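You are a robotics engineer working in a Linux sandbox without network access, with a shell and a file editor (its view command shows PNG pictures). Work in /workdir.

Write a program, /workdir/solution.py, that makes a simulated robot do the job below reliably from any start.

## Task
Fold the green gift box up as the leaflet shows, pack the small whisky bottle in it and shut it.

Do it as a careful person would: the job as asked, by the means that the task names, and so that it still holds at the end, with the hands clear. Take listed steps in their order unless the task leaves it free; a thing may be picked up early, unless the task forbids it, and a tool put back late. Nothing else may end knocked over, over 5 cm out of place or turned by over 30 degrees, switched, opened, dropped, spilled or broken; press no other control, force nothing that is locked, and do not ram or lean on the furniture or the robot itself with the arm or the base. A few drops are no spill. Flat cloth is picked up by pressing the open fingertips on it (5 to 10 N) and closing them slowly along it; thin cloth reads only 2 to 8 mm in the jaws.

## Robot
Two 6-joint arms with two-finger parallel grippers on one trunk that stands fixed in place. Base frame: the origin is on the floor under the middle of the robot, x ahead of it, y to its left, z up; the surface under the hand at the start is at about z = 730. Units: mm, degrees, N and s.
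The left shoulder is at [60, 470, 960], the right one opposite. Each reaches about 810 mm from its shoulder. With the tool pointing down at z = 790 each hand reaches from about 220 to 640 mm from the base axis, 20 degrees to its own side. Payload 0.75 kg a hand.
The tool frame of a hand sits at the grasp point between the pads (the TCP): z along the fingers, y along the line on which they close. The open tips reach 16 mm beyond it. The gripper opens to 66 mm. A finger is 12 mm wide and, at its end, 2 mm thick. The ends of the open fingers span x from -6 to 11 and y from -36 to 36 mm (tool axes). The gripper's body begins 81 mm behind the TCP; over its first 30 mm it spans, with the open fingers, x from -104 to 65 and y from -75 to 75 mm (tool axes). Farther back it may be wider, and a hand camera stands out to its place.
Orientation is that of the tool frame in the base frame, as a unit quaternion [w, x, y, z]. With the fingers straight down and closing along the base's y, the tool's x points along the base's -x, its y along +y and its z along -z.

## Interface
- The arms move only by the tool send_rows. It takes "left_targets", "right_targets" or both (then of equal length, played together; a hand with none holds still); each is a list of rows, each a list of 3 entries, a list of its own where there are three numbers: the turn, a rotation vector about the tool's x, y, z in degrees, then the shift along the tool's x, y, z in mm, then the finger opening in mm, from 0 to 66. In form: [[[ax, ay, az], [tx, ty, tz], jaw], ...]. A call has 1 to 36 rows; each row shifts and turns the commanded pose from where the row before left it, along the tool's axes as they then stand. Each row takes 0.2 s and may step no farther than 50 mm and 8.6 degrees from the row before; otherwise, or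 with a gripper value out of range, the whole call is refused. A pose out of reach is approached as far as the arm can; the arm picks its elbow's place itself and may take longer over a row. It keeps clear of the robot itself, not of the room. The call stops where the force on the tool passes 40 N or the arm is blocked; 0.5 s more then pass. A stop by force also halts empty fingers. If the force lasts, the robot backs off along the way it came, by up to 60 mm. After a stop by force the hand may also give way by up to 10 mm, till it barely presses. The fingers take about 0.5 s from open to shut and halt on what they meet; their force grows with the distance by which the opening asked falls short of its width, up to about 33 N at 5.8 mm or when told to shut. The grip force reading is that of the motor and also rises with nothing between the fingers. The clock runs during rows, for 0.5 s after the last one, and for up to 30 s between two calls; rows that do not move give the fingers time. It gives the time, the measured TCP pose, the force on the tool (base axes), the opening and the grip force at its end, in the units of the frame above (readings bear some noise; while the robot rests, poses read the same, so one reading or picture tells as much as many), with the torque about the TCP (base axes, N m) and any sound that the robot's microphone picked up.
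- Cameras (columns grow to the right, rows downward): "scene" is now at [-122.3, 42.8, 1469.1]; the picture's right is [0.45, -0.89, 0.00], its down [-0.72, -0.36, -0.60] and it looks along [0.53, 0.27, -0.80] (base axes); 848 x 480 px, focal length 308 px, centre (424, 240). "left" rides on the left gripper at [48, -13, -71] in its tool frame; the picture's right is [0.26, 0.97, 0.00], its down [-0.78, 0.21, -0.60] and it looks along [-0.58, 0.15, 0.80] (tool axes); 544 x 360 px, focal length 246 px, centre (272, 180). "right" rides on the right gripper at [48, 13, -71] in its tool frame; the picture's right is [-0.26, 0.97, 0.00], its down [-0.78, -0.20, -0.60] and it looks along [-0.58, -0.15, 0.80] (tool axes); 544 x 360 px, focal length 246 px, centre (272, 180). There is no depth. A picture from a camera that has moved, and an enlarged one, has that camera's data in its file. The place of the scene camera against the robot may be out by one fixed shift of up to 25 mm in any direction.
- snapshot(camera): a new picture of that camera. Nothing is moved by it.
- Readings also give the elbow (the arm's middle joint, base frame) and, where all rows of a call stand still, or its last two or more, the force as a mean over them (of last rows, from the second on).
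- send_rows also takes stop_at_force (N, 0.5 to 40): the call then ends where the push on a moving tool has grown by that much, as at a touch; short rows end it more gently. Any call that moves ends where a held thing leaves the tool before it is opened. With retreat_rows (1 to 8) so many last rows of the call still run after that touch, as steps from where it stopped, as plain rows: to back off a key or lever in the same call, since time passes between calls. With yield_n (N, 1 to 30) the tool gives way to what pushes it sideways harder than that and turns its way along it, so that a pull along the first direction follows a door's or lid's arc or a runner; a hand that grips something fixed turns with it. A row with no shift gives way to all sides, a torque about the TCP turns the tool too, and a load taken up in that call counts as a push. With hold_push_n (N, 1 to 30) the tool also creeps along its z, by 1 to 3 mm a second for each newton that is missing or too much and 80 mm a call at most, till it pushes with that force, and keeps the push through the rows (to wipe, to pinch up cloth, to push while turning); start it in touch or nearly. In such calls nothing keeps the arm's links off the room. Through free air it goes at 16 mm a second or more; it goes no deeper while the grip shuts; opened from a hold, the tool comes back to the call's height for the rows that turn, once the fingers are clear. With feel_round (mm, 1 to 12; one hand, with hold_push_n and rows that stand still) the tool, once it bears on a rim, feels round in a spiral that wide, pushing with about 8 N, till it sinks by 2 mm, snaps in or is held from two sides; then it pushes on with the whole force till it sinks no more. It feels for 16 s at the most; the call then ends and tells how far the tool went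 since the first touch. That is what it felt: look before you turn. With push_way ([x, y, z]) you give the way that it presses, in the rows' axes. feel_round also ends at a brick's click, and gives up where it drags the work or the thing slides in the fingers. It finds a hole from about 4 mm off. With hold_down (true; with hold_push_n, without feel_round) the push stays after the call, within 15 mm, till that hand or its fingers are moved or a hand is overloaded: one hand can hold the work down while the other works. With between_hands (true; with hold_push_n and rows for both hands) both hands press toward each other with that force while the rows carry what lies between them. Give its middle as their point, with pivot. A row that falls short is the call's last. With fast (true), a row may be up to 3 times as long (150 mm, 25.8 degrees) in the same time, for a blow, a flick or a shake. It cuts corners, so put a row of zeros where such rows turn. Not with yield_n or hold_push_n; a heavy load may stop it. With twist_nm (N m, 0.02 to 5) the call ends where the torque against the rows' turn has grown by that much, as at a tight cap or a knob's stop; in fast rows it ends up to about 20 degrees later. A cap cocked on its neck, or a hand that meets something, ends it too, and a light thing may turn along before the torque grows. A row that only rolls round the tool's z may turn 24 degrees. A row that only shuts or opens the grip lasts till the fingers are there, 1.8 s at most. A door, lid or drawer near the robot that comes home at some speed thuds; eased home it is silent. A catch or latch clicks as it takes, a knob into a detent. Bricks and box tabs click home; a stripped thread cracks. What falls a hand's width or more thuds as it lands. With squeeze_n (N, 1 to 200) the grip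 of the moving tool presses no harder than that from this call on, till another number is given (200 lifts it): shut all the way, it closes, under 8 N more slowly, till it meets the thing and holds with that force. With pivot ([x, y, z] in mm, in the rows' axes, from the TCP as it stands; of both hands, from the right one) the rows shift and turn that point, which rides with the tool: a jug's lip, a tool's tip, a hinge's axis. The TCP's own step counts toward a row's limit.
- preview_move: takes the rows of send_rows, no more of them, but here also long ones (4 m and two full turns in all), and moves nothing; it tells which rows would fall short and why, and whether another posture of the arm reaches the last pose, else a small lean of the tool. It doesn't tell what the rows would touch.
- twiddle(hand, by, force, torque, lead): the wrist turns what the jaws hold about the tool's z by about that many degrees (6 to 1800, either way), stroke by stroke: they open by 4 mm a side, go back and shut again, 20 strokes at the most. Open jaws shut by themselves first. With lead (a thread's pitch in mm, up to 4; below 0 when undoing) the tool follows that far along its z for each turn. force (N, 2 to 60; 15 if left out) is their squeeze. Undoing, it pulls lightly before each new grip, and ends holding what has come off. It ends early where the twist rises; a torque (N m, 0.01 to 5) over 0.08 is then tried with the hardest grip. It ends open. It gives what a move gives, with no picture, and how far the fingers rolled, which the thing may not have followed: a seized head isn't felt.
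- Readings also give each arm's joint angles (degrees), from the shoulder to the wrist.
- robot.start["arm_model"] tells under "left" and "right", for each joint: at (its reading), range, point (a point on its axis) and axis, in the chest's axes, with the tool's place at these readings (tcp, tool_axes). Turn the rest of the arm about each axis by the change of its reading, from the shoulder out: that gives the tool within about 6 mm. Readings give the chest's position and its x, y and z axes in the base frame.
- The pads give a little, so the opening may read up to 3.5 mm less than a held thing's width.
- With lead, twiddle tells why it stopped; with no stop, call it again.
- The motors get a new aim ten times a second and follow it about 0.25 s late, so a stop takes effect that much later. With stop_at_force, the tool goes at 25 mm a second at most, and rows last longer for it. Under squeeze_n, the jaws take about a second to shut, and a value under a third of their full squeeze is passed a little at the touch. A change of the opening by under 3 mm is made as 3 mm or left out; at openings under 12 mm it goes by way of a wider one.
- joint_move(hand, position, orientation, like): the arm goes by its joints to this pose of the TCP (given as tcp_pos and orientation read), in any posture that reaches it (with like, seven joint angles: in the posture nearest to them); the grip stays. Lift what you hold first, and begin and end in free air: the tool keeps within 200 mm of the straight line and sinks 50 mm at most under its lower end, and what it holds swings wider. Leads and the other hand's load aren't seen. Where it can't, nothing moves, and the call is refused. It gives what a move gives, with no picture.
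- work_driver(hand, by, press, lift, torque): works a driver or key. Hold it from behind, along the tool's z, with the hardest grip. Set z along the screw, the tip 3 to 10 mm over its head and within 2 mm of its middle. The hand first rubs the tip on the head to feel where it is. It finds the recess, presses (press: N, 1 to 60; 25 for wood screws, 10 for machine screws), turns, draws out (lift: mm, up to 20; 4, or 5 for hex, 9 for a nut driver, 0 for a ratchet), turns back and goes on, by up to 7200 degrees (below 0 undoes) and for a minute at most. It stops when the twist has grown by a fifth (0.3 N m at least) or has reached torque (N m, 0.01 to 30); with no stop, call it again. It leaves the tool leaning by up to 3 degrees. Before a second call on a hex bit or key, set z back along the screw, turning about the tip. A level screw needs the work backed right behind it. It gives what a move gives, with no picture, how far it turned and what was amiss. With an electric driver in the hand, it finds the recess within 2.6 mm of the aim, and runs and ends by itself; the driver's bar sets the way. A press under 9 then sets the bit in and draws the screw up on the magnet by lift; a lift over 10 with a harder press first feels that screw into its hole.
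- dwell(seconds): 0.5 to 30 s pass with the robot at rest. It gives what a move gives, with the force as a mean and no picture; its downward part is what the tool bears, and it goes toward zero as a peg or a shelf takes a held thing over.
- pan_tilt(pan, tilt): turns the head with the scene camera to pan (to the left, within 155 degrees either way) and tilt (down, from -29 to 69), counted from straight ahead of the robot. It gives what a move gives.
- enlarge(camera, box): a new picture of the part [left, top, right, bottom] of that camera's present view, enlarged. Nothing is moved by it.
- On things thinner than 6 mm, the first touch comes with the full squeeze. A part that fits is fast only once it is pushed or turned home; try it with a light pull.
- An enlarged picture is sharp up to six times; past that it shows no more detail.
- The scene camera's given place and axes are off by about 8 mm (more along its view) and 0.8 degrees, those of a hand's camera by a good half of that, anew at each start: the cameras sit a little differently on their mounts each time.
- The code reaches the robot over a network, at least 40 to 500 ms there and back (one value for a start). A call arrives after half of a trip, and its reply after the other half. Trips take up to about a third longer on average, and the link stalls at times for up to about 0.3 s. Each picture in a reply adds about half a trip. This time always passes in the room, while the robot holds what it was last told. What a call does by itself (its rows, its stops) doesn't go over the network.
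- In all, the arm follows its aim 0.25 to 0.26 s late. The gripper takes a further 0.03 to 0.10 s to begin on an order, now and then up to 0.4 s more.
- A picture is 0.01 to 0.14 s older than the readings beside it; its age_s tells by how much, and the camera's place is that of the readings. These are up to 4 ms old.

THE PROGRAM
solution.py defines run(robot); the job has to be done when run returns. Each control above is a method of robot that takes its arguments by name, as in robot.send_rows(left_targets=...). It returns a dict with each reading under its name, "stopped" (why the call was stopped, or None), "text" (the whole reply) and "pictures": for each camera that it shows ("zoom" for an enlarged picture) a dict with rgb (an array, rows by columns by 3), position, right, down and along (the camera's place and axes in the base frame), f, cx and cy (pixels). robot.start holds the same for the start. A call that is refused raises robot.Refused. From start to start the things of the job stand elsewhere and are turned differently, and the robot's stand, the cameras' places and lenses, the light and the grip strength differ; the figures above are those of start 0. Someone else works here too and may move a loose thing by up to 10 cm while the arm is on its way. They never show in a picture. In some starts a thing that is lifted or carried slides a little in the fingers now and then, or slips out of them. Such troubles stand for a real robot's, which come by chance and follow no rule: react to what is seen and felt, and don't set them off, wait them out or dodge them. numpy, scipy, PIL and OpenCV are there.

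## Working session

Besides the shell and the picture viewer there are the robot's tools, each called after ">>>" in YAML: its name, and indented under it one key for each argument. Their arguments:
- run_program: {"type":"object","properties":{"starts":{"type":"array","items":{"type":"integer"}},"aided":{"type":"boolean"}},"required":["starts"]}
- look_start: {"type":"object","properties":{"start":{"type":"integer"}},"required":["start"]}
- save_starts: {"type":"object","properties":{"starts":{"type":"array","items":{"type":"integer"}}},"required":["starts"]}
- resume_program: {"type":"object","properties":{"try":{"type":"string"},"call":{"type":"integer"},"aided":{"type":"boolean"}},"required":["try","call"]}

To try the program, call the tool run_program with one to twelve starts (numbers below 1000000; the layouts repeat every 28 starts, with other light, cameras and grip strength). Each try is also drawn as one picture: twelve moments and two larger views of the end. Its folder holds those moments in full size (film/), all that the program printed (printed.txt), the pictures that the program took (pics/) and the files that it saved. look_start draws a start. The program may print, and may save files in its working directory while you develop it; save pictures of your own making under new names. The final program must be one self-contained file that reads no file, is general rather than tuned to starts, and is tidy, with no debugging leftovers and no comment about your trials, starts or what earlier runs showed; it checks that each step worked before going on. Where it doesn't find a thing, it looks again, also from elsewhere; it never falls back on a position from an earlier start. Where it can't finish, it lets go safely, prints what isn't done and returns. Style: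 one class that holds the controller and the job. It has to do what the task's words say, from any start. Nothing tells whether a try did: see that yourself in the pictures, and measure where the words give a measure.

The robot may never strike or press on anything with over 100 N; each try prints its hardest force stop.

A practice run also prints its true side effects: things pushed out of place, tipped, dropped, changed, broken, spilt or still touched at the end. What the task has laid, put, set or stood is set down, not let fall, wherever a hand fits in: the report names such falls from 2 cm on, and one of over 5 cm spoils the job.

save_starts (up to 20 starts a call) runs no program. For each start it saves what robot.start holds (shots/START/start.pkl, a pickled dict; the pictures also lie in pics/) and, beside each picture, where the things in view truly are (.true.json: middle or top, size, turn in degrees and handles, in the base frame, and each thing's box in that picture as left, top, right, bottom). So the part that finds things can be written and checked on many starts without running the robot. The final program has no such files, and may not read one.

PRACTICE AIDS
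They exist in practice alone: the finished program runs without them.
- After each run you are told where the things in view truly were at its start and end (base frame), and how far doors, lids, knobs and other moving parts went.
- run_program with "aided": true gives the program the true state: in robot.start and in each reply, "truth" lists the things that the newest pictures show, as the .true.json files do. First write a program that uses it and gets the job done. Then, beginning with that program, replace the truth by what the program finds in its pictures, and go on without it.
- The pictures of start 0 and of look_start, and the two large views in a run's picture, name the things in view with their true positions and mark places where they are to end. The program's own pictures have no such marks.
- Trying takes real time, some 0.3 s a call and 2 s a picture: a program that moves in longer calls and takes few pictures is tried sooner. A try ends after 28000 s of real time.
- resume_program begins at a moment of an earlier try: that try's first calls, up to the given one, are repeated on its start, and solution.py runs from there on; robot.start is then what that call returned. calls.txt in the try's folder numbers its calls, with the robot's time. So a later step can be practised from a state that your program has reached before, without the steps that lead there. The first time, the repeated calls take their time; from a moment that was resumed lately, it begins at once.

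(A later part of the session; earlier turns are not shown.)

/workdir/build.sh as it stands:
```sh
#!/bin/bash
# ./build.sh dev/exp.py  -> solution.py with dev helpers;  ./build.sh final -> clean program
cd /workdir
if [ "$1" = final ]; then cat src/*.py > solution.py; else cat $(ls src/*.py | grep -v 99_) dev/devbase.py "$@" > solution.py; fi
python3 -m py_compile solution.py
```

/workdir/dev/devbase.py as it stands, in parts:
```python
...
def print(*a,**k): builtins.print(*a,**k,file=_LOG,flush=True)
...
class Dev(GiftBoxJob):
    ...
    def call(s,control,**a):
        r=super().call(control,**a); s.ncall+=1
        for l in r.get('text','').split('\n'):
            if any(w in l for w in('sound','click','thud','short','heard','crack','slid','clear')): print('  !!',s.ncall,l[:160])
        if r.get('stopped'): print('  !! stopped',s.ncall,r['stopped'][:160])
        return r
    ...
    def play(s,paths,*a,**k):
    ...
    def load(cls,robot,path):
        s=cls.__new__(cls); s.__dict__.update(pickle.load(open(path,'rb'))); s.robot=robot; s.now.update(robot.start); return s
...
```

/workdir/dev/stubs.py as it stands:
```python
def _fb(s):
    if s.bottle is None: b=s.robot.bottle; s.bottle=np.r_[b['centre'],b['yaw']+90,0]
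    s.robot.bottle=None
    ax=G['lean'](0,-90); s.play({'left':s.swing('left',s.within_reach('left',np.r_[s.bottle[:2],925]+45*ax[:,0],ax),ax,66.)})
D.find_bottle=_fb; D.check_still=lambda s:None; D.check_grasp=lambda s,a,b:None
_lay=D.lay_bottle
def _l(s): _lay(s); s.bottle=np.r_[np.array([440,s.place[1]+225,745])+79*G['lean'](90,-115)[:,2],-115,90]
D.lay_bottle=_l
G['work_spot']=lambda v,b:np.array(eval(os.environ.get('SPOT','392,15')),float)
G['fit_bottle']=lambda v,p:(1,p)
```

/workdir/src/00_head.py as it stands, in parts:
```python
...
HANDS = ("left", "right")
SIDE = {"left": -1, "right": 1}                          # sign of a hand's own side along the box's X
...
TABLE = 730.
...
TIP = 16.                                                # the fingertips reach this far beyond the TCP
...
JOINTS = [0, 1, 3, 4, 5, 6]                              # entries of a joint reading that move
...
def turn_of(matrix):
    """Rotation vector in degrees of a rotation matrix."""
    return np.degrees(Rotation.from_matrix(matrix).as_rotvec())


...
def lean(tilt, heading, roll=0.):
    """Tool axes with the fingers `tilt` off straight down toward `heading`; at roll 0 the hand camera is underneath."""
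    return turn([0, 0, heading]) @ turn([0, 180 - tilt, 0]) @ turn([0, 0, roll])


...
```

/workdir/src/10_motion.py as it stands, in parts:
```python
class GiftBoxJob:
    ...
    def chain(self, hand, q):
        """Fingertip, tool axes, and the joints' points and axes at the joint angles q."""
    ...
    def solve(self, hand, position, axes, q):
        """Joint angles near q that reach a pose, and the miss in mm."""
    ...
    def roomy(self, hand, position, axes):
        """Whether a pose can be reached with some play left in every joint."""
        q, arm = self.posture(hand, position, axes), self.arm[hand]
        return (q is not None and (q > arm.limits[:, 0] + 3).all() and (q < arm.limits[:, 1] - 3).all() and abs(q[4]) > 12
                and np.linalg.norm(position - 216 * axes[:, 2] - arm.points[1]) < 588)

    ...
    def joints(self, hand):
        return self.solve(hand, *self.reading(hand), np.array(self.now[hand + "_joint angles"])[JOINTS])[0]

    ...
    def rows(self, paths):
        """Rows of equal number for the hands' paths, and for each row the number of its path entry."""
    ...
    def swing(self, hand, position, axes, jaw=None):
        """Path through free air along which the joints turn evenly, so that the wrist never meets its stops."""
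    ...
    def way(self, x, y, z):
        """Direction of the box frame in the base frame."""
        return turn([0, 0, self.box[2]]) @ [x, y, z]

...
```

```bash
cd /workdir && cat dev/devbase.py; cat dev/dry.py; cat dev/jf.py; cat dev/e30.py dev/e32.py
```

```text
import pickle, builtins, time
np.set_printoptions(precision=1,suppress=True,linewidth=200)
_LOG=open('log.txt','w')
def print(*a,**k): builtins.print(*a,**k,file=_LOG,flush=True)
L,R='left','right'; _JL=[]
def _name(t): return t['name'][15:].replace(' wall top',' top').replace(' wall','').replace(' lid wing',' wing').replace(' flap','')
def _short(n): return n if ' ' not in n else ''.join(w[0] for w in n.split())
class Dev(GiftBoxJob):
    ncall=0; shift=np.zeros(3); _old={}
    def call(s,control,**a):
        r=super().call(control,**a); s.ncall+=1
        for l in r.get('text','').split('\n'):
            if any(w in l for w in('sound','click','thud','short','heard','crack','slid','clear')): print('  !!',s.ncall,l[:160])
        if r.get('stopped'): print('  !! stopped',s.ncall,r['stopped'][:160])
        return r
    def angles(s): return {_name(t):t['now'] for t in s.now.get('truth',[]) if 'now' in t and 'gift' in t['name']}
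    def thing(s,word):
        for t in s.now.get('truth',[]):
            if t['name'].endswith(word): return (*t['centre'],t['yaw'],t['tilt'])
    def brief(s,*keys):
        o=s.angles(); old=s._old; s._old={**old,**o}
        return ' '.join(f'{_short(k)}={v:.0f}' for k,v in sorted(o.items()) if k in keys or abs(v-old.get(k,0))>2)
    def truepose(s):
        a=s.angles(); pl=fold(a); A=[];B=[]
        for t in s.now.get('truth',[]):
            if 'now' in t and 'gift' in t['name']:
                n=_name(t); p=PANELS[n][0]; ok=True
                while p!='floor': ok&=p in a; p=PANELS[p][0]
                if ok: A.append((pl[n][0]@[*PANELS[n][1],.8]+pl[n][1])[:2]); B.append(t['pivot'][:2])
        if len(A)<3: return np.full(3,np.nan)
        A=np.array(A)@[1,1j];B=np.array(B)@[1,1j]
        y=np.angle(((B-B.mean())*(A-A.mean()).conj()).sum()); c=B.mean()-np.exp(1j*y)*A.mean()
        return np.array([c.real,c.imag,np.degrees(y)])
    def locate(s,ranges=None,hands=()):
        n=s.ncall; m=super().locate(ranges,hands); a=s.angles(); e=s.box-s.truepose(); e[2]=wrap(e[2])
        print(f'#{s.ncall} box',s.box,'err',e,*[f'{_short(k)}:{s.crease[k]:.0f}/{a.get(k,np.nan):.0f}' for k in ranges or()],'|',s.brief(),f'({s.ncall-n} looks)' if s.ncall-n>1+len(hands) else ''); return m
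    def find_bottle(s):
        n=s.ncall; super().find_bottle(); t=s.thing('bottle'); print(f'#{s.ncall} bottle',s.bottle,'true',t,f'({s.ncall-n} calls)' if s.ncall-n>4 else '')
    VERBOSE=()
    def play(s,paths,*a,**k):
        import sys; f=sys._getframe(); names=[]
        while f: names.append(f.f_code.co_name); f=f.f_back
        loud=[n for n in names if n in s.VERBOSE] and not {'approach','withdraw'}&set(names)
        q0={h:s.joints(h) for h in paths}
        super().play(paths,*a,**k)
        for h in paths:
            A=s.arm[h]; q=s.joints(h); _JL.append(dict(n=s.ncall,h=h,q0=q0[h],q=q,goal=A.q.copy(),way=A.way.copy(),sent=s.solve(h,*A.sent,q)[0],push=A.push.copy(),free=k.get('free',a[0] if a else True),by=names[1:5],bias=A.bias.copy(),band=A.band.copy(),F=s.now.get(h+'_force')))
        if loud:
            for h in paths: s.show(h,' '.join(n for n in names[1:3] if n[0]!='<')+' '+s.brief())
    def ensure(s,what,step,look,done,tries=4):
        def logged(n):
            print(f'#{s.ncall} == {what} {n}'); s.save(f'{s.ncall}',False); step(n)
        super().ensure(what,logged,look,done,tries)
    def stages(s,first='prepare',last='shut'):
        S=['prepare','raise_walls','fold_all_ears','roll_sides','fold_lid_flaps','pack','shut']
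        try:
            for n in S[S.index(first):S.index(last)+1]: getattr(s,n)()
            print('END OK',s.ncall,'t',s.now.get('time'),{_short(k):round(v) for k,v in s._old.items()})
        except (Failed,s.robot.Refused) as e: print('END FAILED',n,e); s.let_go()
        s.save('end',False)
    def adjust(s):
        r=super().adjust(); print('cal',s.box,[len(b) for _,b in s.sightings],'rms max',np.sqrt((r.fun[36:].reshape(-1,6)**2).mean(1)).max().round(1),*[e[:6].round(1).tolist() for e in list(s.errors.values())[:2]]); return r
    def peek(s,tag="",P=None,w=190):
        s.look('scene',s.at(0,0,30) if P is None else P,w); print(f'#{s.ncall}',tag,s.brief())
    def show(s,h,tag=''):
        R=turn([0,0,s.box[2]])
        print(f'#{s.ncall}',tag,h[0],'at',s.local(s.pose(h)[0]),'miss',s.miss(h)@R,'E',s.effort(h)@R,'w',s.now[h+'_grip_width'])
    def save(s,name,tell=True):
        d={k:v for k,v in s.__dict__.items() if k not in('robot',)}; d['now']={k:v for k,v in s.now.items() if k!='pictures'}
        for k in('overview','seen'): d[k]=SimpleNamespace(**{a:b for a,b in vars(d[k]).items() if np.size(b[0] if isinstance(b,tuple) else b)<99})
        pickle.dump(_JL,open('joints.pkl','wb')); pickle.dump(d,open(f'state_{name}.pkl','wb')); tell and print('saved',name,'at call',s.ncall,'t',s.now.get('time'))
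    @classmethod
    def load(cls,robot,path):
        s=cls.__new__(cls); s.__dict__.update(pickle.load(open(path,'rb'))); s.robot=robot; s.now.update(robot.start); return s
def quiet(j):
    j.call('pan_tilt',pan=-120,tilt=-20); j.call('snapshot',camera='scene')
# dry run of solution.py on a kinematic mock (vision stubbed); reports clearances.  usage: dry.py [-q] start... | runs/xxx/state_y.pkl
import sys,os,pickle,json,glob,numpy as np,builtins,types
from scipy.spatial.transform import Rotation as Rot
args=[a if a.isdigit() else os.path.abspath(a) for a in sys.argv[1:] if a[0]!='-']; QUIET='-q' in sys.argv; LIM=int(os.environ.get('LIM',15))
os.makedirs('/tmp/dry',exist_ok=True); src=open('/workdir/solution.py').read()
os.chdir('/tmp/dry'); G={'__name__':'sol'}; exec(compile(src,'solution.py','exec'),G)
sys.path.insert(0,'/workdir/dev'); from hand import *
import hand as HM
class Mock:
    class Refused(Exception): pass
    def __init__(s,arg):
        s.start=pickle.load(open(f'/workdir/shots/{arg if arg.isdigit() else int(arg.split("_start")[1].split("/")[0])%28}/start.pkl','rb')); s.bottle=None
        if arg.isdigit():
            T=json.load(open(glob.glob(f'/workdir/shots/{arg}/pics/*scene.true.json')[0]))['things']; s.box=np.array([*T[0]['centre'][:2],T[0]['yaw']])
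            s.bottle=[t for t in T if 'whisky' in t['name']][0]
        else:
            st=pickle.load(open(arg,'rb')); s.start.update(st['now'])
        s.r=dict(s.start); s.n=0; s.t=0; s.worst={}
        s.k=G['GiftBoxJob'].__new__(G['GiftBoxJob']); G['GiftBoxJob'].__init__(s.k,s)
        if not arg.isdigit():
            for h in s.k.arm: s.k.arm[h].sent=st['arm'][h].sent
        s.cmd={h:[a.sent[0]-16*a.sent[1][:,2],a.sent[1]] for h,a in s.k.arm.items()}; s.q={h:a.q for h,a in s.k.arm.items()}; s.jaw={h:s.r[h+'_grip_width'] for h in s.q}
    def rep(s,**k):
        s.n+=1; return {**s.r,'stopped':None,'text':'heard: click' if 'squeeze_n' in k.pop('a',{}) else '','pictures':{},**k}
    def send_rows(s,**a):
        nr=max(len(v) for k,v in a.items() if k.endswith('targets')); assert nr<=36; w={}; job=G.get('JOB')
        pl=G['fold'](job.crease); P=[]
        if job.box is not None:
            for n in G['PANELS']:
                o=np.array(G['PANELS'][n][2],float); o=np.concatenate([np.linspace(u,v,8) for u,v in zip(o,np.roll(o,1,0))]); o=np.concatenate([o.mean(0)+(o-o.mean(0))*f for f in (1,.8,.6,.4,.2)])
                P.append(np.c_[o,0*o[:,0]]@pl[n][0].T+pl[n][1])
            tree=cKDTree(np.concatenate(P)@G['turn']([0,0,job.box[2]]).T+job.at(0,0,0))
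        for i in range(nr):
            B={}
            for h in s.q:
                p,R=s.cmd[h]
                if h+'_targets' in a:
                    r=a[h+'_targets'][i]; assert np.linalg.norm(r[0])<=8.6 and np.linalg.norm(r[1])<=50 and 0<=r[2]<=66
                    p=p+R@r[1]; R=R@Rot.from_rotvec(np.radians(r[0])).as_matrix(); s.cmd[h]=[p,R]; s.jaw[h]=r[2]
                    s.q[h],m=s.k.solve(h,p+16*R[:,2],R,s.q[h]); w['reach '+h]=min(w.get('reach '+h,99),5-m if m>1 else 99)
                    x=Rot.from_matrix(R).as_quat(); q=s.q[h]
                    s.r.update({h+'_tcp_pos':p.tolist(),h+'_orientation':[x[3],*x[:3]],h+'_grip_width':r[2],h+'_joint angles':[*q[:2],0,*q[2:]]})
                tip,R,pts,_=s.k.chain(h,s.q[h]+job.arm[h].offset); tip=tip+job.arm[h].shift; tip[2]=max(tip[2],730)
                B[h]=(tip,R,s.jaw[h],pts)
            for h,(tip,R,jaw,_) in B.items():
                if len(P): w['box '+h]=min(w.get('box '+h,99),tree.query(BODY[h]@R.T+tip,distance_upper_bound=40)[0].min()-4)
                if s.bottle:
                    c=(cloud(h,tip,R,jaw)-s.bottle['centre'])@G['turn']([0,0,s.bottle['yaw']])
                    w['bottle '+h]=min(w.get('bottle '+h,99),*[np.linalg.norm(np.maximum(np.abs(c-[0,0,z])-e,0),axis=1).min() for z,e in((-18,[29,14.5,48]),(48,[12,12,18]))])
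                if job.bottle is not None and job.bottle[4] and not np.abs(job.bottle[:3]-job.siding()).max()>1 and any(job.crease.values()) and job.crease['lid']>-20:
                    c=(cloud(h,tip,R,jaw)-job.bottle[:3])@G['turn']([0,0,job.bottle[3]])
                    w['parked']=min(w.get('parked',99),*[np.linalg.norm(np.maximum(np.abs(c-[z,0,0])-e,0),axis=1).min() for z,e in((-18,[48,29,14.5]),(48,[18,12,12]))])
                w['sing '+h]=min(w.get('sing '+h,99),abs(s.q[h][4]))
            HM.TEE=315-(job.place[1] if job.place is not None else 0)
            for k,v in clearances(B).items(): w[k]=min(w.get(k,999),v)
        s.t+=nr*.2+.6
        bad={k:round(float(v)) for k,v in w.items() if v<8}
        f=sys._getframe(); names=[]
        while f: names.append(f.f_code.co_name); f=f.f_back
        names=[n for n in names if n not in('send_rows','call','play','go','run','<module>','settle','<lambda>','stages','logged','ensure','bring','prepare','raise_walls','fold_all_ears','roll_sides','fold_lid_flaps','pack','shut')]
        if bad and not QUIET: builtins.print('call',s.n+1,names[::-1],bad)
        for k,v in w.items():
            if v<s.worst.get(k,(LIM,))[0]: s.worst[k]=(round(float(v)),names[-1] if names else '',s.n+1)
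        return s.rep(a=a)
    def pan_tilt(s,**k): return s.rep()
    def snapshot(s,**k): return s.rep()
    def dwell(s,**k): return s.rep()
D=G['Dev']
def locate(s,*a,**k):
    if s.box is None: s.box=s.robot.box
    if a and a[0]=={'front':(0,80)}: s.crease['front']=40
    s.seen=s.overview=types.SimpleNamespace(source='scene'); s.robot.n+=1; return 0.
D.locate=locate; D.look=lambda s,source,*a,**k:(s.robot.rep(),types.SimpleNamespace(source=source))[1]; D.sighting=lambda s,v:v; D.adjust=lambda s:None; D.peek=lambda s,*a,**k:None
if os.path.exists('/workdir/dev/stubs.py'): exec(open('/workdir/dev/stubs.py').read())
_row=G['GiftBoxJob'].row
def row(s,h,position,axes,jaw,push):
    G['JOB']=s; a=s.arm[h]; a.bias=a.bias*0; a.band=a.band*0; return _row(s,h,position,axes,jaw,push*0+1e-9*push)
G['GiftBoxJob'].row=row
for arg in args:
    m=Mock(arg); G['_LOG'].seek(0); G['_LOG'].truncate()
    try: G['run'](m); print(arg[-22:],open('log.txt').read().split('\nEND')[-1][:40].split('\n')[0] if '\nEND FAILED' in open('log.txt').read() else 'ok','calls',m.n,'time',round(m.t),m.worst)
    except G['Failed'] as e: print(arg,'FAILED',e,m.n,m.worst)
import pickle,sys,numpy as np
np.set_printoptions(precision=2,suppress=True,linewidth=200)
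for run in sys.argv[1:]:
  J=pickle.load(open(f'runs/{run}/joints.pkl','rb'))
  for h in('left','right'):
    D=[d for d in J if d['h']==h and not d['push'].any() and d['free']]
    print(run,h,len(D))
    for j in range(6):
        mv=np.array([d['q'][j]-d['q0'][j] for d in D]); lead=np.array([d['sent'][j]-d['q'][j] for d in D]); w=np.array([d['way'][j] for d in D]); err=np.array([d['q'][j]-d['goal'][j] for d in D])
        o=[]
        for big in (0,1):
          for s in(1,-1):
            k=(w==s)&(mv*s>.08)&((abs(mv)>1.5)==big); o.append(f'{lead[k].mean():5.2f}±{lead[k].std():.2f}({k.sum():2d})' if k.sum() else ' '*14)
        print(' j',j,'small+-',*o[:2],'big+-',*o[2:],'rms err %.2f'%np.sqrt((err**2).mean()),'bias %.2f band %.2f'%(D[-1]['bias'][j],D[-1]['band'][j]))
def run(robot):
    Dev(robot).stages()
def run(robot):
    j=Dev(robot); j.VERBOSE=('drag','fold_front','lift_back','bend_back','fold_ears','roll_side','fold_wing','fold_tuck','pack_bottle','shut_lid','slide_box'); j.stages()
```

```bash
cd /workdir && ls runs | tail -20; ls runs/049_start26 runs/048_start4 | head -80; cat runs/049_start26/log.txt | cut -c1-230 | tail -60
```

```text
039_start15
040_start15
041_start15
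042_start15
043_start15
044_start15
045_start15
046_start0
046_start10
046_start22
046_start26
046_start3
046_start9
047_start26
047_start4
047_start9
048_start26
048_start4
048_start9
049_start26
runs/048_start4:
calls.txt
film
film.png
log.txt
pics
printed.txt
solution.py
state_110.pkl
state_154.pkl
state_200.pkl
state_231.pkl
state_257.pkl
state_284.pkl
state_308.pkl
state_321.pkl
state_36.pkl
state_363.pkl
state_404.pkl
state_429.pkl
state_464.pkl
state_489.pkl
state_502.pkl
state_515.pkl
state_525.pkl
state_77.pkl
state_89.pkl
state_end.pkl

runs/049_start26:
calls.txt
film
film.png
joints.pkl
log.txt
pics
printed.txt
solution.py
state_183.pkl
state_218.pkl
state_243.pkl
state_254.pkl
state_267.pkl
state_281.pkl
state_end.pkl
#183 == front 0
#189 go press  l at [-18.9  29.4   8.3] miss [-2.9  1.4  0.9] E [  3.5   1.7 -10.7] w 34.2
#190 go press  l at [-18.8  29.    8.4] miss [-2.8  1.   1. ] E [  0.2   0.2 -21.2] w 33.6
#191 box [393.1 -24.3 -91.2] err [ 1.9 -3.  -0.1] |  
#198 pry fold_front  r at [ 32.5 -62.5  25.9] miss [ 2.5 14.1  3.5] E [ 0.3 -0.9 -0.9] w 27.7
#198 pry fold_front  l at [-19.1  28.6   8.5] miss [-2.7  0.3  1.1] E [  0.8  -0.9 -21.7] w 33.6
#199 box [392.5 -24.  -91.2] err [ 1.7 -3.  -0.1] front:1/0 |  
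#200 pry fold_front  r at [ 29.3 -86.   12.4] miss [-0.7 -0.4  2. ] E [-0.6  0.6 -2.4] w 27.7
#201 settle pry  r at [ 28.8 -86.   11.5] miss [-1.2 -0.4  1.1] E [ 0.1  0.2 -1. ] w 27.7
#203 pry fold_front front=6 r at [ 34.1 -63.2  22. ] miss [ 4.1 13.4 -0.5] E [ 1.  -1.5  3. ] w 27.7
#203 pry fold_front  l at [-20.2  29.5   8.7] miss [-4.2  0.5  1.4] E [  2.8   0.2 -23.1] w 33.9
#204 box [395.9 -23.6 -89. ] err [ 1.7 -2.8 -0. ] front:7/6 |  
#205 pry fold_front  r at [ 29.4 -85.7   9.5] miss [-0.6 -0.1 -0.9] E [ 0.7 -0.4  1.5] w 27.7
#207 pry fold_front front=34 r at [ 32.3 -68.6  21.1] miss [ 2.3  8.  -1.3] E [ 1.3 -0.4  3.4] w 28.0
#207 pry fold_front  l at [-20.1  26.5   8.7] miss [-5.6  0.3  1.4] E [  5.    1.2 -24.5] w 33.6
#208 box [398.1 -22.9 -87.8] err [ 1.8 -2.9 -0.2] front:34/33 |  
#209 fold_front front=152 lfe=-28 rfe=-28 r at [29.7 -9.6 22.9] miss [-0.3 -3.1  4.2] E [-3.3  5.1 -9.3] w 27.7
#210 go bear front=159 lfe=-60 rfe=-60 r at [29.8 -8.  19.5] miss [-0.2 -1.5  0.8] E [-0.9  2.2 -7.4] w 27.4
#211 go bear front=162 lfe=-72 rfe=-72 r at [29.9 -7.3 18.1] miss [-0.1 -0.7 -0.5] E [ 0.  1. -6.] w 27.4
#212 fold_front front=88 lfe=-36 rfe=-36 r at [ 31.8 -48.4  35.9] miss [ 1.8 -0.1 -4.1] E [ 0.9 -1.3  3.9] w 27.7
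#218 box [400.5 -26.5 -87.6] err [ 2.5 -2.7 -0.1] front:90/nan lfe:-36/-36 rfe:-36/-36 |  
#218 == back 0
#224 set_jaw pinch front=90 l at [-14.8 -51.1  14.2] miss [ 0.2 -0.1  0.4] E [ 0.3  0.1 -0.4] w 0.8
#225 go lift_back front=82 l at [-15.  -51.5  53.9] miss [-0.  -0.5 -4.9] E [-5.  -2.1  5.8] w 0.8
#231 go lift_back  r at [ 65.1 112.   19.9] miss [1.4 2.2 3.5] E [-1.9  1.2 -2.7] w 33.6
#232 go lift_back front=95 l at [-15.3 -49.2  16.5] miss [-0.3  1.7  2.7] E [ 2.9  0.9 -3.4] w 0.8
#233 set_jaw lift_back front=88 l at [-14.2 -51.   14.8] miss [ 0.8 -0.1  1. ] E [-0.2 -0.  -0.4] w 23.8
#234 go press back=7 rw=6 l at [-15.9 -51.    7.2] miss [-0.9 -0.   1.2] E [  3.6   1.5 -11.1] w 23.2
#235 go press back=10 l at [-15.9 -51.    6.8] miss [-0.9 -0.1  0.8] E [ -0.5  -0.2 -18.4] w 23.5
#236 lift_back rbe=10 rw=1 r at [76.5 29.4 57. ] miss [ 1.  -0.7  0.1] E [-1.   0.8 -0.8] w 33.6
#237 lift_back lid=-2 r at [65.3 89.9 48.8] miss [0.3 1.1 5. ] E [-2.1  1.7 -3.5] w 33.6
#243 box [413.5 -24.8 -86.5] err [11.6 -1.3  0.1] back:90/nan lid:4/nan front:101/nan |  
#243 == sliding the box 0
#247 set_jaw pinch  r at [ 14.5 -48.2  13.1] miss [-0.5  0.3 -0.4] E [ 1.2 -0.7  1.2] w 0.8
#248 step logged  r at [ 15.5 -48.   15.5] miss [ 0.5  0.4 -4. ] E [ 4.4 -2.3  5.9] w 1.1
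#249 settle step  r at [ 14.9 -48.8  18.4] miss [-0.1 -0.4 -1.1] E [ 1.3 -0.5  1.6] w 0.8
#250 go step  r at [ 13.8 -47.7  15.2] miss [-1.2  0.7  1.6] E [ 0.5 -0.3 -0.7] w 0.8
#251 set_jaw release  r at [ 14.2 -47.4  15.5] miss [-0.8  1.1  1.9] E [-0.3  0.  -1.4] w 25.8
#254 box [402.3 -27.8 -90.6] err [11.5 -3.8 -0.2] |  
#254 == sliding the box 1
#261 set_jaw pinch  r at [ 15.3 -48.   14.3] miss [0.3 0.4 0.8] E [-1.   0.4 -1.2] w 0.8
#262 step logged front=82 r at [ 14.5 -45.8  20.6] miss [-0.5  2.6  1.1] E [ 1.5 -1.2  0.6] w 0.8
#263 go step front=85 r at [ 13.  -47.9  16.5] miss [-2.   0.5  3. ] E [-0.   0.1 -2. ] w 0.8
#264 set_jaw release  r at [ 12.7 -48.1  16.5] miss [-2.3  0.3  3. ] E [ 0.4 -0.1 -1.6] w 25.8
#267 box [402.2 -24.3 -90.1] err [12.7 -2.1  0.2] |  
#267 == sliding the box 2
#275 set_jaw pinch  r at [ 13.9 -47.5  15.4] miss [-1.1  0.9  1.8] E [ 0.3 -0.3 -0.8] w 0.8
#276 step logged front=83 r at [ 15.3 -47.   19.8] miss [0.3 1.4 0.2] E [ 0.2 -0.4  0.1] w 0.8
#277 go step  r at [ 14.6 -47.1  15.7] miss [-0.4  1.4  2.2] E [-1.1  0.3 -2.2] w 0.8
#278 set_jaw release  r at [ 14.9 -47.5  15.4] miss [-0.1  1.   1.8] E [-1.4  0.5 -2.2] w 25.8
#281 box [403.2 -27.4 -90. ] err [13.2 -1.9 -0. ] |  
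#281 == sliding the box 3
#289 set_jaw pinch  r at [ 14.1 -47.7  14.4] miss [-0.9  0.8  0.9] E [ 0.9 -0.5  0.2] w 0.8
#290 step logged front=83 r at [ 16.3 -47.2  18.7] miss [ 1.3  1.2 -0.8] E [-0.2 -0.3  0.5] w 0.8
#291 go step front=85 r at [ 14.4 -46.9  15.5] miss [-0.6  1.6  2. ] E [-0.4 -0.1 -1.5] w 0.8
#292 set_jaw release  r at [ 13.9 -49.1  14.8] miss [-1.1 -0.7  1.3] E [-0.2  0.3 -1. ] w 25.8
#295 box [403.5 -26.3 -90.2] err [13.  -1.8  0.1] |  
END FAILED fold_all_ears sliding the box did not come right
```

```bash
cd /workdir && python3 dev/jf.py 049_start26; python3 - <<'E'
import pickle,numpy as np
np.set_printoptions(precision=2,suppress=True,linewidth=220)
J=pickle.load(open('runs/049_start26/joints.pkl','rb'))
for h in('left',):
  for d in J:
    if d['h']==h and not d['push'].any():
      print(d['n'],d['by'][0][:8].ljust(8),'F' if d['free'] else '-','q',d['q'].round(0),'mv',(d['q']-d['q0']).round(1),'lead',d['sent']-d['q'],''.join('+' if w>0 else '-' for w in d['way']))
E
```

```text
049_start26 left 13
 j 0 small+-                -0.19±0.12( 2) big+-  0.24±0.04( 3) -0.03±0.11( 2) rms err 0.16 bias 0.06 band 0.18
 j 1 small+-  0.33±0.00( 1) -0.60±0.00( 1) big+-  0.62±0.06( 4) -0.63±0.29( 3) rms err 0.30 bias 0.01 band 0.60
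 j 2 small+-  0.30±0.08( 2) -0.44±0.14( 3) big+-  0.14±0.14( 2) -0.54±0.03( 3) rms err 0.17 bias -0.12 band 0.37
 j 3 small+-  0.25±0.38( 3) -0.19±0.22( 2) big+-  0.66±0.23( 4) -0.47±0.75( 3) rms err 0.73 bias 0.05 band 0.24
 j 4 small+- -0.19±0.17( 3) -0.11±0.10( 3) big+- -0.03±0.07( 3) -0.04±0.21( 4) rms err 0.26 bias -0.02 band 0.05
 j 5 small+-  0.43±0.18( 2) -0.41±0.34( 3) big+-  0.75±0.58( 3) -0.90±0.19( 4) rms err 0.65 bias -0.03 band 0.56
049_start26 right 43
 j 0 small+- -0.09±0.06( 5) -0.78±0.00( 1) big+- -0.08±0.14(13) -0.70±0.11( 5) rms err 0.12 bias -0.43 band 0.32
 j 1 small+-  0.28±0.06( 3) -1.01±0.09( 4) big+-  0.61±0.21(10) -0.19±0.72(10) rms err 0.60 bias 0.17 band 0.52
 j 2 small+- -0.28±0.73( 6) -0.92±0.35(10) big+- -0.60±0.70(11) -1.33±0.09( 6) rms err 0.57 bias -0.60 band 0.54
 j 3 small+-  0.57±0.87( 5) -1.41±0.69(12) big+- -1.34±0.66(14) -0.29±0.43( 6) rms err 0.89 bias -0.45 band 0.07
 j 4 small+-  0.36±0.51( 3)  0.49±0.47(10) big+-  1.28±0.05( 4)  0.39±0.49(14) rms err 0.34 bias 0.70 band 0.16
 j 5 small+-  1.27±0.86(13) -0.48±0.84( 4) big+-  0.20±0.57( 6)  1.21±0.77(13) rms err 0.88 bias 0.42 band 0.21
184 approach F q [  43.   51.   82.   66.   35. -106.] mv [ 26.5  69.5 -31.6  66.6 -44.7 -89.4] lead [ 0.18  0.59 -0.51  0.69 -0.06 -0.97] ++-+--
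185 settle   F q [  43.   51.   82.   66.   36. -107.] mv [ 0.   0.4 -0.4  0.5  0.6 -0.7] lead [-0.34  0.33 -0.25  0.78 -0.31 -0.9 ] -+-++-
186 settle   F q [  43.   51.   82.   68.   35. -108.] mv [-0.1 -0.1  0.2  1.  -0.7 -0.9] lead [-0.48 -0.6   0.22 -0.06 -0.07 -0.16] --++--
187 settle   F q [  42.   51.   82.   67.   36. -107.] mv [-0.3  0.   0.  -0.5  0.5  0.5] lead [-0.31 -0.76  0.25 -0.41 -0.31  0.61] --+-++
188 settle   F q [  42.   51.   82.   66.   35. -107.] mv [-0.  -0.  -0.  -0.7 -0.3  0.5] lead [ 0.2  -0.9   0.27  0.03 -0.25  0.25] +-+--+
216 withdraw - q [  40.   39.   89.   59.   39. -101.] mv [ -2.5 -12.9   7.3  -7.7   4.1   7.3] lead [-0.41 -1.15  0.66  0.29 -0.28 -0.01] --+-++
217 withdraw F q [ 28.  -3. 116.  15.  53. -54.] mv [-11.4 -41.9  27.  -44.4  13.8  47.6] lead [ 0.08 -0.31 -0.   -1.09  0.04  1.19] --+-++
219 approach F q [ 45.  22. 111.  59.  31. -97.] mv [ 16.5  25.2  -5.5  44.3 -22.1 -42.9] lead [ 0.24  0.66 -0.54  0.93 -0.21 -0.98] ++-+--
221 approach F q [  51.   44.   96.   74.   25. -108.] mv [  6.2  21.5 -14.6  15.1  -6.5 -11.5] lead [ 0.29  0.53 -0.58  0.3  -0.21 -0.58] ++-+--
222 settle   F q [  51.   44.   96.   74.   24. -108.] mv [ 0.  -0.  -0.1 -0.6 -0.2  0.1] lead [ 0.28 -0.4  -0.5   0.91 -0.02 -0.69] +--+--
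223 settle   F q [  51.   44.   96.   75.   24. -108.] mv [ 0.  -0.1  0.   0.9  0.1 -0.5] lead [ 0.26 -0.34  0.    0.03  0.05 -0.19] +-+++-
224 set_jaw  - q [  51.   44.   96.   75.   25. -108.] mv [-0.  -0.   0.1 -0.2  0.1  0.6] lead [ 0.26 -0.31 -0.05 -0.35  0.02  0.53] +-+-++
225 go       F q [ 51.  38.  97.  63.  26. -95.] mv [  0.1  -5.5   0.4 -12.    1.7  12.7] lead [ 0.19 -1.    0.38  0.58 -0.01 -0.06] +-+-++
232 go       F q [  51.   44.   96.   74.   24. -108.] mv [ -0.1   5.1  -0.3  11.6  -2.3 -12.7] lead [-0.06  0.7  -0.59  0.73  0.31 -1.08] -+-+--
233 set_jaw  - q [  51.   44.   96.   74.   25. -109.] mv [-0.   0.4 -0.3  0.3  0.7 -1.1] lead [-0.06  0.62 -0.43  0.66  0.11 -0.3 ] -+-++-
241 withdraw - q [ 49.  31. 103.  63.  29. -98.] mv [ -2.3 -13.7   7.2 -13.    4.3  12.3] lead [-0.23 -0.91  0.37 -0.45 -0.38  0.99] --+-++
242 withdraw F q [ 29.  -2. 116.  15.  54. -54.] mv [-20.1 -33.6  13.2 -47.9  24.9  44.3] lead [-0.14 -0.59  0.28 -0.91 -0.13  1.12] --+-++
```

```bash
cd /workdir && cat > dev/e34.py <<'E'
def run(robot):
    j=Dev(robot); rec=[]; rng=np.random.default_rng(1)
    def send(qs,n=1,tag=''):
        T={}
        for h,q in qs.items():
            A=j.arm[h]; q0=cur[h]; rows=[]
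            for f in np.arange(1,n+1)/n:
                aim,ax=j.chain(h,q0+f*(q-q0))[:2]; sent,sax=A.sent
                rows.append([turn_of(sax.T@ax).tolist(),(sax.T@(aim-TIP*ax[:,2]-(sent-TIP*sax[:,2]))).tolist(),30.]); A.sent=(aim,ax)
            T[h+'_targets']=rows; cur[h]=q
        j.call('send_rows',**T); note(tag)
    def note(tag):
        for h in HANDS: rec.append(dict(h=h,tag=tag,cmd=cur[h].copy(),q=j.joints(h),raw=np.array(j.now[h+'_joint angles'])[JOINTS],t=j.now['time'],F=j.now[h+'_force']))
    for tilt,head,roll,x,y,z in ((45,-90,0,380,130,170),(20,-70,0,450,230,200),(54,-90,0,330,160,260)):
        j.play({h:j.swing(h,np.array([x,-y*SIDE[h],TABLE+z]),lean(tilt,-head*SIDE[h],roll),30.) for h in HANDS})
        cur={h:j.solve(h,*j.arm[h].sent,j.joints(h))[0] for h in HANDS}; base={h:q.copy() for h,q in cur.items()}; note('swing')
        j.call('dwell',seconds=1.5); note('dwell')
        for d in (1,2,2.3,2.6,2.3,2,1.5,1,0,-.3,-.6,1.5,-.6,1.5):
            send({h:base[h]+d for h in HANDS},1,f'all{d}')
        j.call('dwell',seconds=1.5); note('dwell')
        for d in (-1.5,1.5,-1.5): send({h:base[h]+d for h in HANDS},8,f'slow{d}')
        j.call('dwell',seconds=1.5); note('dwell')
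    for k in range(40):
        P={}
        for h in HANDS:
            while 1:
                p=np.array([rng.uniform(320,520),-rng.uniform(120,260)*SIDE[h],TABLE+rng.uniform(190,260)]); ax=lean(rng.uniform(0,50),SIDE[h]*rng.uniform(60,120),rng.choice([0,90,-90]))
                if j.roomy(h,p,ax): break
            P[h]=j.swing(h,p,ax,30.)
        j.play(P); cur={h:j.solve(h,*j.arm[h].sent,j.joints(h))[0] for h in HANDS}; note('rand')
        for h,r in zip(HANDS,rec[-2:]): r['way']=j.arm[h].way.copy(); r['goal']=j.arm[h].q.copy()
    pickle.dump((rec,j.arm),open('rec.pkl','wb')); pickle.dump(_JL,open('joints.pkl','wb'))
E
./build.sh dev/e34.py && python3 dev/dry.py -q 9
```

```text
9 ok calls 112 time 298 {'sing left': (13, '', 94)}
```

>>> run_program:
  starts: [9,26,4]

```text
start 9: the program ran to its end; ended at 326 s after 112 calls; force stops 0; side effects: none; picture: runs/050_start9/film.png
truly, at the start (base frame, mm): green gift box middle [315.0, 14.0, 731.0], turned 29.0 degrees; small whisky bottle middle [399.0, 293.0, 796.0], turned 137.0 degrees; green gift box inside top [313.0, 17.0, 732.0], turned 29.0 degrees; green gift box left front ear middle [262.0, -96.0, 731.0], turned to -0.0 degrees (shut 90.0, open 0.0); green gift box left outer wall middle [226.0, -36.0, 731.0], turned to -0.0 degrees (shut 90.0, open 0.0); green gift box front wall middle [350.0, -49.0, 731.0], turned to 0.0 degrees (shut 90.0, open 0.0); green gift box left wall top middle [206.0, -47.0, 731.0], turned to -0.0 degrees (shut 90.0, open 0.0); green gift box left inner wall middle [186.0, -59.0, 731.0], turned to -0.0 degrees (shut 90.0, open 0.0); green gift box back wall middle [279.0, 77.0, 731.0], turned to -0.0 degrees (shut 90.0, open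 0.0); green gift box right front ear middle [436.0, 1.0, 731.0], turned to -0.0 degrees (shut 90.0, open 0.0); green gift box right outer wall middle [404.0, 64.0, 731.0], turned to -0.0 degrees (shut 90.0, open 0.0); green gift box right wall top middle [424.0, 75.0, 731.0], turned to -0.0 degrees (shut 90.0, open 0.0); green gift box lid middle [245.0, 139.0, 731.0], turned to -0.0 degrees (shut 90.0, open 0.0); green gift box right back ear middle [367.0, 124.0, 731.0], turned to 0.0 degrees (shut 90.0, open 0.0); green gift box right inner wall middle [444.0, 86.0, 731.0], turned to -0.0 degrees (shut 90.0, open 0.0); green gift box right lid wing middle [320.0, 184.0, 731.0], turned to 0.0 degrees (shut 90.0, open 0.0)
truly, at the end (base frame, mm): green gift box middle [315.0, 14.0, 731.0], turned 29.0 degrees; small whisky bottle middle [399.0, 293.0, 796.0], turned 137.0 degrees; green gift box inside top [313.0, 17.0, 732.0], turned 29.0 degrees; folded red t-shirt middle [402.0, -414.0, 759.0], turned -89.0 degrees; folded red t-shirt middle [419.0, -409.0, 739.0], turned -91.0 degrees; green gift box right back ear middle [367.0, 124.0, 731.0], turned to 0.0 degrees (shut 90.0, open 0.0); green gift box right lid wing middle [320.0, 184.0, 731.0], turned to 0.0 degrees (shut 90.0, open 0.0); green gift box right inner wall middle [444.0, 86.0, 731.0], turned to -0.0 degrees (shut 90.0, open 0.0); end post middle [446.0, 455.0, 753.0], turned 90.0 degrees; green gift box right wall top middle [424.0, 75.0, 731.0], turned to -0.0 degrees (shut 90.0, open 0.0); green gift box front wall middle [350.0, -49.0, 731.0], turned to 0.0 degrees (shut 90.0, open 0.0); red staff t-shirt middle [695.0, 176.0, 776.0], its own corners (two of the hem, then the upper outer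 ends) [[596.0, 219.0, 732.0], [628.0, 200.0, 731.0], [597.0, 136.0, 761.0], [599.0, 150.0, 734.0]], the middle of its top edge [753.0, 155.0, 809.0], 12% lying open; green gift box left front ear middle [262.0, -96.0, 731.0], turned to -0.0 degrees (shut 90.0, open 0.0); green gift box right outer wall middle [404.0, 64.0, 731.0], turned to -0.0 degrees (shut 90.0, open 0.0); green gift box right front ear middle [436.0, 1.0, 731.0], turned to -0.0 degrees (shut 90.0, open 0.0); green gift box lid middle [245.0, 139.0, 731.0], turned to -0.0 degrees (shut 90.0, open 0.0)
truly, parts that move: green gift box left front ear turns from 90 (shut) to 0 (open) degrees: -0 at the start, -0 to -0 on the way, -0 at the end; green gift box left outer wall turns from 90 (shut) to 0 (open) degrees: -0 at the start, -0 to -0 on the way, -0 at the end; green gift box front wall turns from 90 (shut) to 0 (open) degrees: 0 at the start, 0 to 0 on the way, 0 at the end; green gift box left wall top turns from 90 (shut) to 0 (open) degrees: -0 at the start, -0 to -0 on the way, -0 at the end; green gift box left inner wall turns from 90 (shut) to 0 (open) degrees: -0 at the start, -0 to -0 on the way, -0 at the end; green gift box back wall turns from 90 (shut) to 0 (open) degrees: -0 at the start, -0 to -0 on the way, -0 at the end; green gift box right front ear turns from 90 (shut) to 0 (open) degrees: -0 at the start, -0 to -0 on the way, -0 at the end; green gift box right outer wall turns from 90 (shut) to 0 (open) degrees: -0 at the start, -0 to -0 on the way, -0 at the end

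start 26: the program ran to its end; ended at 335 s after 112 calls; force stops 0; side effects: none; picture: runs/050_start26/film.png
truly, at the start (base frame, mm): green gift box middle [465.0, -133.0, 731.0], turned -179.0 degrees; small whisky bottle middle [488.0, 171.0, 796.0], turned 177.0 degrees; green gift box inside top [465.0, -137.0, 732.0], turned -179.0 degrees; green gift box right back ear middle [367.0, -205.0, 731.0], turned to 0.0 degrees (shut 90.0, open 0.0); green gift box right lid wing middle [380.0, -279.0, 731.0], turned to 0.0 degrees (shut 90.0, open 0.0); green gift box right wall top middle [340.0, -134.0, 731.0], turned to 0.0 degrees (shut 90.0, open 0.0); green gift box right inner wall middle [317.0, -135.0, 731.0], turned to 0.0 degrees (shut 90.0, open 0.0); green gift box right outer wall middle [363.0, -134.0, 731.0], turned to -0.0 degrees (shut 90.0, open 0.0); green gift box lid middle [467.0, -276.0, 731.0], turned to -0.0 degrees (shut 90.0, open 0.0); green gift box back wall middle [466.0, -205.0, 731.0], turned to -0.0 degrees (shut 90.0, open 0.0); green gift box tuck flap middle [468.0, -343.0, 731.0], turned to -0.0 degrees (shut 90.0, open 0.0); green gift box right front ear middle [364.0, -64.0, 731.0], turned to -0.0 degrees (shut 90.0, open 0.0); brass finial middle [363.0, 330.0, 743.0], turned 90.0 degrees; green gift box left lid wing middle [555.0, -277.0, 731.0], turned to 0.0 degrees (shut 90.0, open 0.0); green gift box front wall middle [464.0, -61.0, 731.0], turned to 0.0 degrees (shut 90.0, open 0.0); green gift box left back ear middle [566.0, -202.0, 731.0], turned to 0.0 degrees (shut 90.0, open 0.0)
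truly, at the end (base frame, mm): green gift box middle [465.0, -133.0, 731.0], turned -179.0 degrees; small whisky bottle middle [488.0, 171.0, 796.0], turned 177.0 degrees; green gift box inside top [465.0, -137.0, 732.0], turned -179.0 degrees; green gift box right lid wing middle [380.0, -279.0, 731.0], turned to 0.0 degrees (shut 90.0, open 0.0); green gift box right back ear middle [367.0, -205.0, 731.0], turned to 0.0 degrees (shut 90.0, open 0.0); green gift box lid middle [467.0, -276.0, 731.0], turned to -0.0 degrees (shut 90.0, open 0.0); green gift box back wall middle [466.0, -205.0, 731.0], turned to -0.0 degrees (shut 90.0, open 0.0); end post middle [546.0, 305.0, 753.0], turned 90.0 degrees; green gift box tuck flap middle [468.0, -343.0, 731.0], turned to -0.0 degrees (shut 90.0, open 0.0); green gift box right outer wall middle [363.0, -134.0, 731.0], turned to -0.0 degrees (shut 90.0, open 0.0); green gift box right wall top middle [340.0, -134.0, 731.0], turned to 0.0 degrees (shut 90.0, open 0.0); green gift box right inner wall middle [317.0, -135.0, 731.0], turned to 0.0 degrees (shut 90.0, open 0.0); green gift box left lid wing middle [555.0, -277.0, 731.0], turned to 0.0 degrees (shut 90.0, open 0.0); end post middle [546.0, 385.0, 753.0], turned 90.0 degrees; green gift box left back ear middle [566.0, -202.0, 731.0], turned to 0.0 degrees (shut 90.0, open 0.0); brass finial middle [363.0, 330.0, 743.0], turned 90.0 degrees
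truly, parts that move: green gift box right back ear turns from 90 (shut) to 0 (open) degrees: 0 at the start, 0 to 0 on the way, 0 at the end; green gift box right lid wing turns from 90 (shut) to 0 (open) degrees: 0 at the start, 0 to 0 on the way, 0 at the end; green gift box right wall top turns from 90 (shut) to 0 (open) degrees: 0 at the start, 0 to 0 on the way, 0 at the end; green gift box right inner wall turns from 90 (shut) to 0 (open) degrees: 0 at the start, 0 to 0 on the way, 0 at the end; green gift box right outer wall turns from 90 (shut) to 0 (open) degrees: -0 at the start, -0 to -0 on the way, -0 at the end; green gift box lid turns from 90 (shut) to 0 (open) degrees: -0 at the start, -0 to -0 on the way, -0 at the end; green gift box back wall turns from 90 (shut) to 0 (open) degrees: -0 at the start, -0 to -0 on the way, -0 at the end; green gift box tuck flap turns from 90 (shut) to 0 (open) degrees: -0 at the start, -0 to -0 on the way, -0 at the end

start 4: the program ran to its end; ended at 339 s after 112 calls; force stops 0; side effects: none; picture: runs/050_start4/film.png
truly, at the start (base frame, mm): green gift box middle [329.0, -105.0, 731.0], turned -72.0 degrees; small whisky bottle middle [407.0, 124.0, 796.0], turned -108.0 degrees; green gift box inside top [333.0, -103.0, 732.0], turned -72.0 degrees; green gift box left inner wall middle [283.0, 36.0, 731.0], turned to 0.0 degrees (shut 90.0, open 0.0); green gift box left back ear middle [365.0, 12.0, 731.0], turned to 0.0 degrees (shut 90.0, open 0.0); green gift box left wall top middle [290.0, 14.0, 731.0], turned to 0.0 degrees (shut 90.0, open 0.0); green gift box left outer wall middle [297.0, -8.0, 731.0], turned to -0.0 degrees (shut 90.0, open 0.0); green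 gift box left lid wing middle [440.0, 24.0, 731.0], turned to 0.0 degrees (shut 90.0, open 0.0); green gift box right wall top middle [369.0, -224.0, 731.0], turned to 0.0 degrees (shut 90.0, open 0.0); green gift box right inner wall middle [376.0, -245.0, 731.0], turned to 0.0 degrees (shut 90.0, open 0.0); green gift box right outer wall middle [361.0, -201.0, 731.0], turned to -0.0 degrees (shut 90.0, open 0.0); green gift box right front ear middle [294.0, -222.0, 731.0], turned to -0.0 degrees (shut 90.0, open 0.0); green gift box left front ear middle [231.0, -32.0, 731.0], turned to -0.0 degrees (shut 90.0, open 0.0); green gift box right back ear middle [428.0, -177.0, 731.0], turned to 0.0 degrees (shut 90.0, open 0.0); green gift box back wall middle [398.0, -82.0, 731.0], turned to -0.0 degrees (shut 90.0, open 0.0); end post middle [446.0, 305.0, 753.0], turned 90.0 degrees
truly, at the end (base frame, mm): green gift box middle [329.0, -105.0, 731.0], turned -72.0 degrees; small whisky bottle middle [407.0, 124.0, 796.0], turned -108.0 degrees; green gift box inside top [333.0, -103.0, 732.0], turned -72.0 degrees; green gift box right inner wall middle [376.0, -245.0, 731.0], turned to 0.0 degrees (shut 90.0, open 0.0); green gift box right wall top middle [369.0, -224.0, 731.0], turned to 0.0 degrees (shut 90.0, open 0.0); green gift box right outer wall middle [361.0, -201.0, 731.0], turned to -0.0 degrees (shut 90.0, open 0.0); green gift box right back ear middle [428.0, -177.0, 731.0], turned to 0.0 degrees (shut 90.0, open 0.0); end post middle [446.0, 305.0, 753.0], turned 90.0 degrees; green gift box right front ear middle [294.0, -222.0, 731.0], turned to -0.0 degrees (shut 90.0, open 0.0); green gift box right lid wing middle [495.0, -142.0, 731.0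], turned to 0.0 degrees (shut 90.0, open 0.0); end post middle [446.0, 385.0, 753.0], turned 90.0 degrees; green gift box back wall middle [398.0, -82.0, 731.0], turned to -0.0 degrees (shut 90.0, open 0.0); green gift box front wall middle [261.0, -127.0, 731.0], turned to 0.0 degrees (shut 90.0, open 0.0); green gift box lid middle [465.0, -60.0, 731.0], turned to -0.0 degrees (shut 90.0, open 0.0); green gift box tuck flap middle [529.0, -39.0, 731.0], turned to -0.0 degrees (shut 90.0, open 0.0); brass finial middle [263.0, 330.0, 743.0], turned 90.0 degrees
truly, parts that move: green gift box left inner wall turns from 90 (shut) to 0 (open) degrees: 0 at the start, 0 to 0 on the way, 0 at the end; green gift box left back ear turns from 90 (shut) to 0 (open) degrees: 0 at the start, 0 to 0 on the way, 0 at the end; green gift box left wall top turns from 90 (shut) to 0 (open) degrees: 0 at the start, 0 to 0 on the way, 0 at the end; green gift box left outer wall turns from 90 (shut) to 0 (open) degrees: -0 at the start, -0 to -0 on the way, -0 at the end; green gift box left lid wing turns from 90 (shut) to 0 (open) degrees: 0 at the start, 0 to 0 on the way, 0 at the end; green gift box right wall top turns from 90 (shut) to 0 (open) degrees: 0 at the start, 0 to 0 on the way, 0 at the end; green gift box right inner wall turns from 90 (shut) to 0 (open) degrees: 0 at the start, 0 to 0 on the way, 0 at the end; green gift box right outer wall turns from 90 (shut) to 0 (open) degrees: -0 at the start, -0 to -0 on the way, -0 at the end
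```

```bash
cd /workdir && python3 - <<'E'
import pickle,numpy as np
np.set_printoptions(precision=2,suppress=True,linewidth=220,sign=' ',floatmode='fixed')
rec,arm=pickle.load(open('runs/050_start9/rec.pkl','rb'))
R=[r for r in rec if r['h']=='left']
for a,r in zip(R[:1]+R[:21],R[:22]):
    print(r['tag'].ljust(8),'lead',r['cmd']-r['q'],'raw lead',r['cmd']-r['raw'],'mv',r['raw']-a['raw'])
E
```

```text
swing    lead [-0.32  0.43  0.47  0.35 -0.01 -0.26] raw lead [-0.36  0.45  0.55  0.54 -0.11 -0.51] mv [ 0.00  0.00  0.00  0.00  0.00  0.00]
dwell    lead [-0.32  0.43  0.47  0.35 -0.01 -0.26] raw lead [-0.36  0.45  0.55  0.54 -0.11 -0.51] mv [ 0.00  0.00  0.00  0.00  0.00  0.00]
all1     lead [ 0.31  0.40  0.47  0.35  0.33  0.22] raw lead [ 0.24  0.45  0.45  0.44  0.39  0.19] mv [ 0.40  1.00  1.10  1.10  0.50  0.30]
all2     lead [ 0.21  0.54  0.50  0.60  0.35  0.13] raw lead [ 0.24  0.45  0.55  0.64  0.29  0.09] mv [ 1.00  1.00  0.90  0.80  1.10  1.10]
all2.3   lead [ 0.24  0.54  0.35  0.46  0.41  0.17] raw lead [ 0.24  0.55  0.45  0.54  0.39  0.09] mv [ 0.30  0.20  0.40  0.40  0.20  0.30]
all2.6   lead [ 0.30  0.37  0.55  0.42  0.12  0.40] raw lead [ 0.34  0.35  0.65  0.54  0.09  0.29] mv [ 0.20  0.50  0.10  0.30  0.60  0.10]
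all2.3   lead [ 0.04  0.00  0.33  0.64 -0.22 -0.47] raw lead [ 0.04  0.05  0.25  0.64 -0.21 -0.41] mv [ 0.00  0.00  0.10 -0.40  0.00  0.40]
all2     lead [-0.28 -0.26 -0.02  0.19  0.02 -0.29] raw lead [-0.26 -0.25 -0.05  0.24 -0.01 -0.31] mv [ 0.00  0.00  0.00  0.10 -0.50 -0.40]
all1.5   lead [-0.42 -0.63 -0.49  0.13  0.04 -0.47] raw lead [-0.46 -0.65 -0.45  0.14 -0.01 -0.51] mv [-0.30 -0.10 -0.10 -0.40 -0.50 -0.30]
all1     lead [-0.48 -0.69 -0.47  0.05  0.07 -0.49] raw lead [-0.56 -0.75 -0.45  0.14  0.09 -0.61] mv [-0.40 -0.40 -0.50 -0.50 -0.60 -0.40]
all0     lead [-0.34 -0.88 -0.25  0.21 -0.28 -0.42] raw lead [-0.36 -0.85 -0.25  0.14 -0.21 -0.41] mv [-1.20 -0.90 -1.20 -1.00 -0.70 -1.20]
all-0.3  lead [-0.44 -0.77 -0.45  0.21  0.04 -0.36] raw lead [-0.46 -0.75 -0.45  0.14 -0.01 -0.31] mv [-0.20 -0.40 -0.10 -0.30 -0.50 -0.40]
all-0.6  lead [-0.38 -0.85 -0.46 -0.17 -0.04 -0.23] raw lead [-0.36 -0.85 -0.45 -0.16 -0.11 -0.21] mv [-0.40 -0.20 -0.30  0.00 -0.20 -0.40]
all1.5   lead [ 0.03  0.35  0.43  0.48  0.41  0.38] raw lead [ 0.04  0.45  0.45  0.54  0.39  0.39] mv [ 1.70  0.80  1.20  1.40  1.60  1.50]
all-0.6  lead [-0.34 -0.89 -0.61 -0.43 -0.00 -0.08] raw lead [-0.36 -0.95 -0.55 -0.46 -0.11 -0.01] mv [-1.70 -0.70 -1.10 -1.10 -1.60 -1.70]
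all1.5   lead [ 0.10  0.50  0.42  0.50  0.36  0.36] raw lead [ 0.04  0.55  0.55  0.74  0.39  0.09] mv [ 1.70  0.60  1.00  0.90  1.60  2.00]
dwell    lead [ 0.09  0.44  0.41  0.46  0.31  0.22] raw lead [ 0.04  0.45  0.45  0.54  0.39  0.09] mv [ 0.00  0.10  0.10  0.20  0.00  0.00]
slow-1.5 lead [-0.35 -0.86 -0.28  0.34 -0.25 -0.66] raw lead [-0.36 -0.85 -0.25  0.34 -0.21 -0.71] mv [-2.60 -1.70 -2.30 -2.80 -2.40 -2.20]
slow1.5  lead [ 0.27  0.35  0.55  0.37  0.25  0.33] raw lead [ 0.24  0.35  0.45  0.14  0.29  0.39] mv [ 2.40  1.80  2.30  3.20  2.50  1.90]
slow-1.5 lead [-0.29 -0.88 -0.27  0.40 -0.17 -0.27] raw lead [-0.36 -0.85 -0.25  0.44 -0.11 -0.31] mv [-2.40 -1.80 -2.30 -3.30 -2.60 -2.30]
dwell    lead [-0.32 -0.88 -0.22  0.58 -0.12 -0.35] raw lead [-0.36 -0.85 -0.25  0.44 -0.11 -0.31] mv [ 0.00  0.00  0.00  0.00  0.00  0.00]
swing    lead [-0.35 -0.65 -0.84 -0.22  0.36  0.61] raw lead [-0.40 -0.64 -0.79 -0.22  0.30  0.57] mv [ -3.80  -2.20 -13.40 -41.70  12.80  50.60]
```

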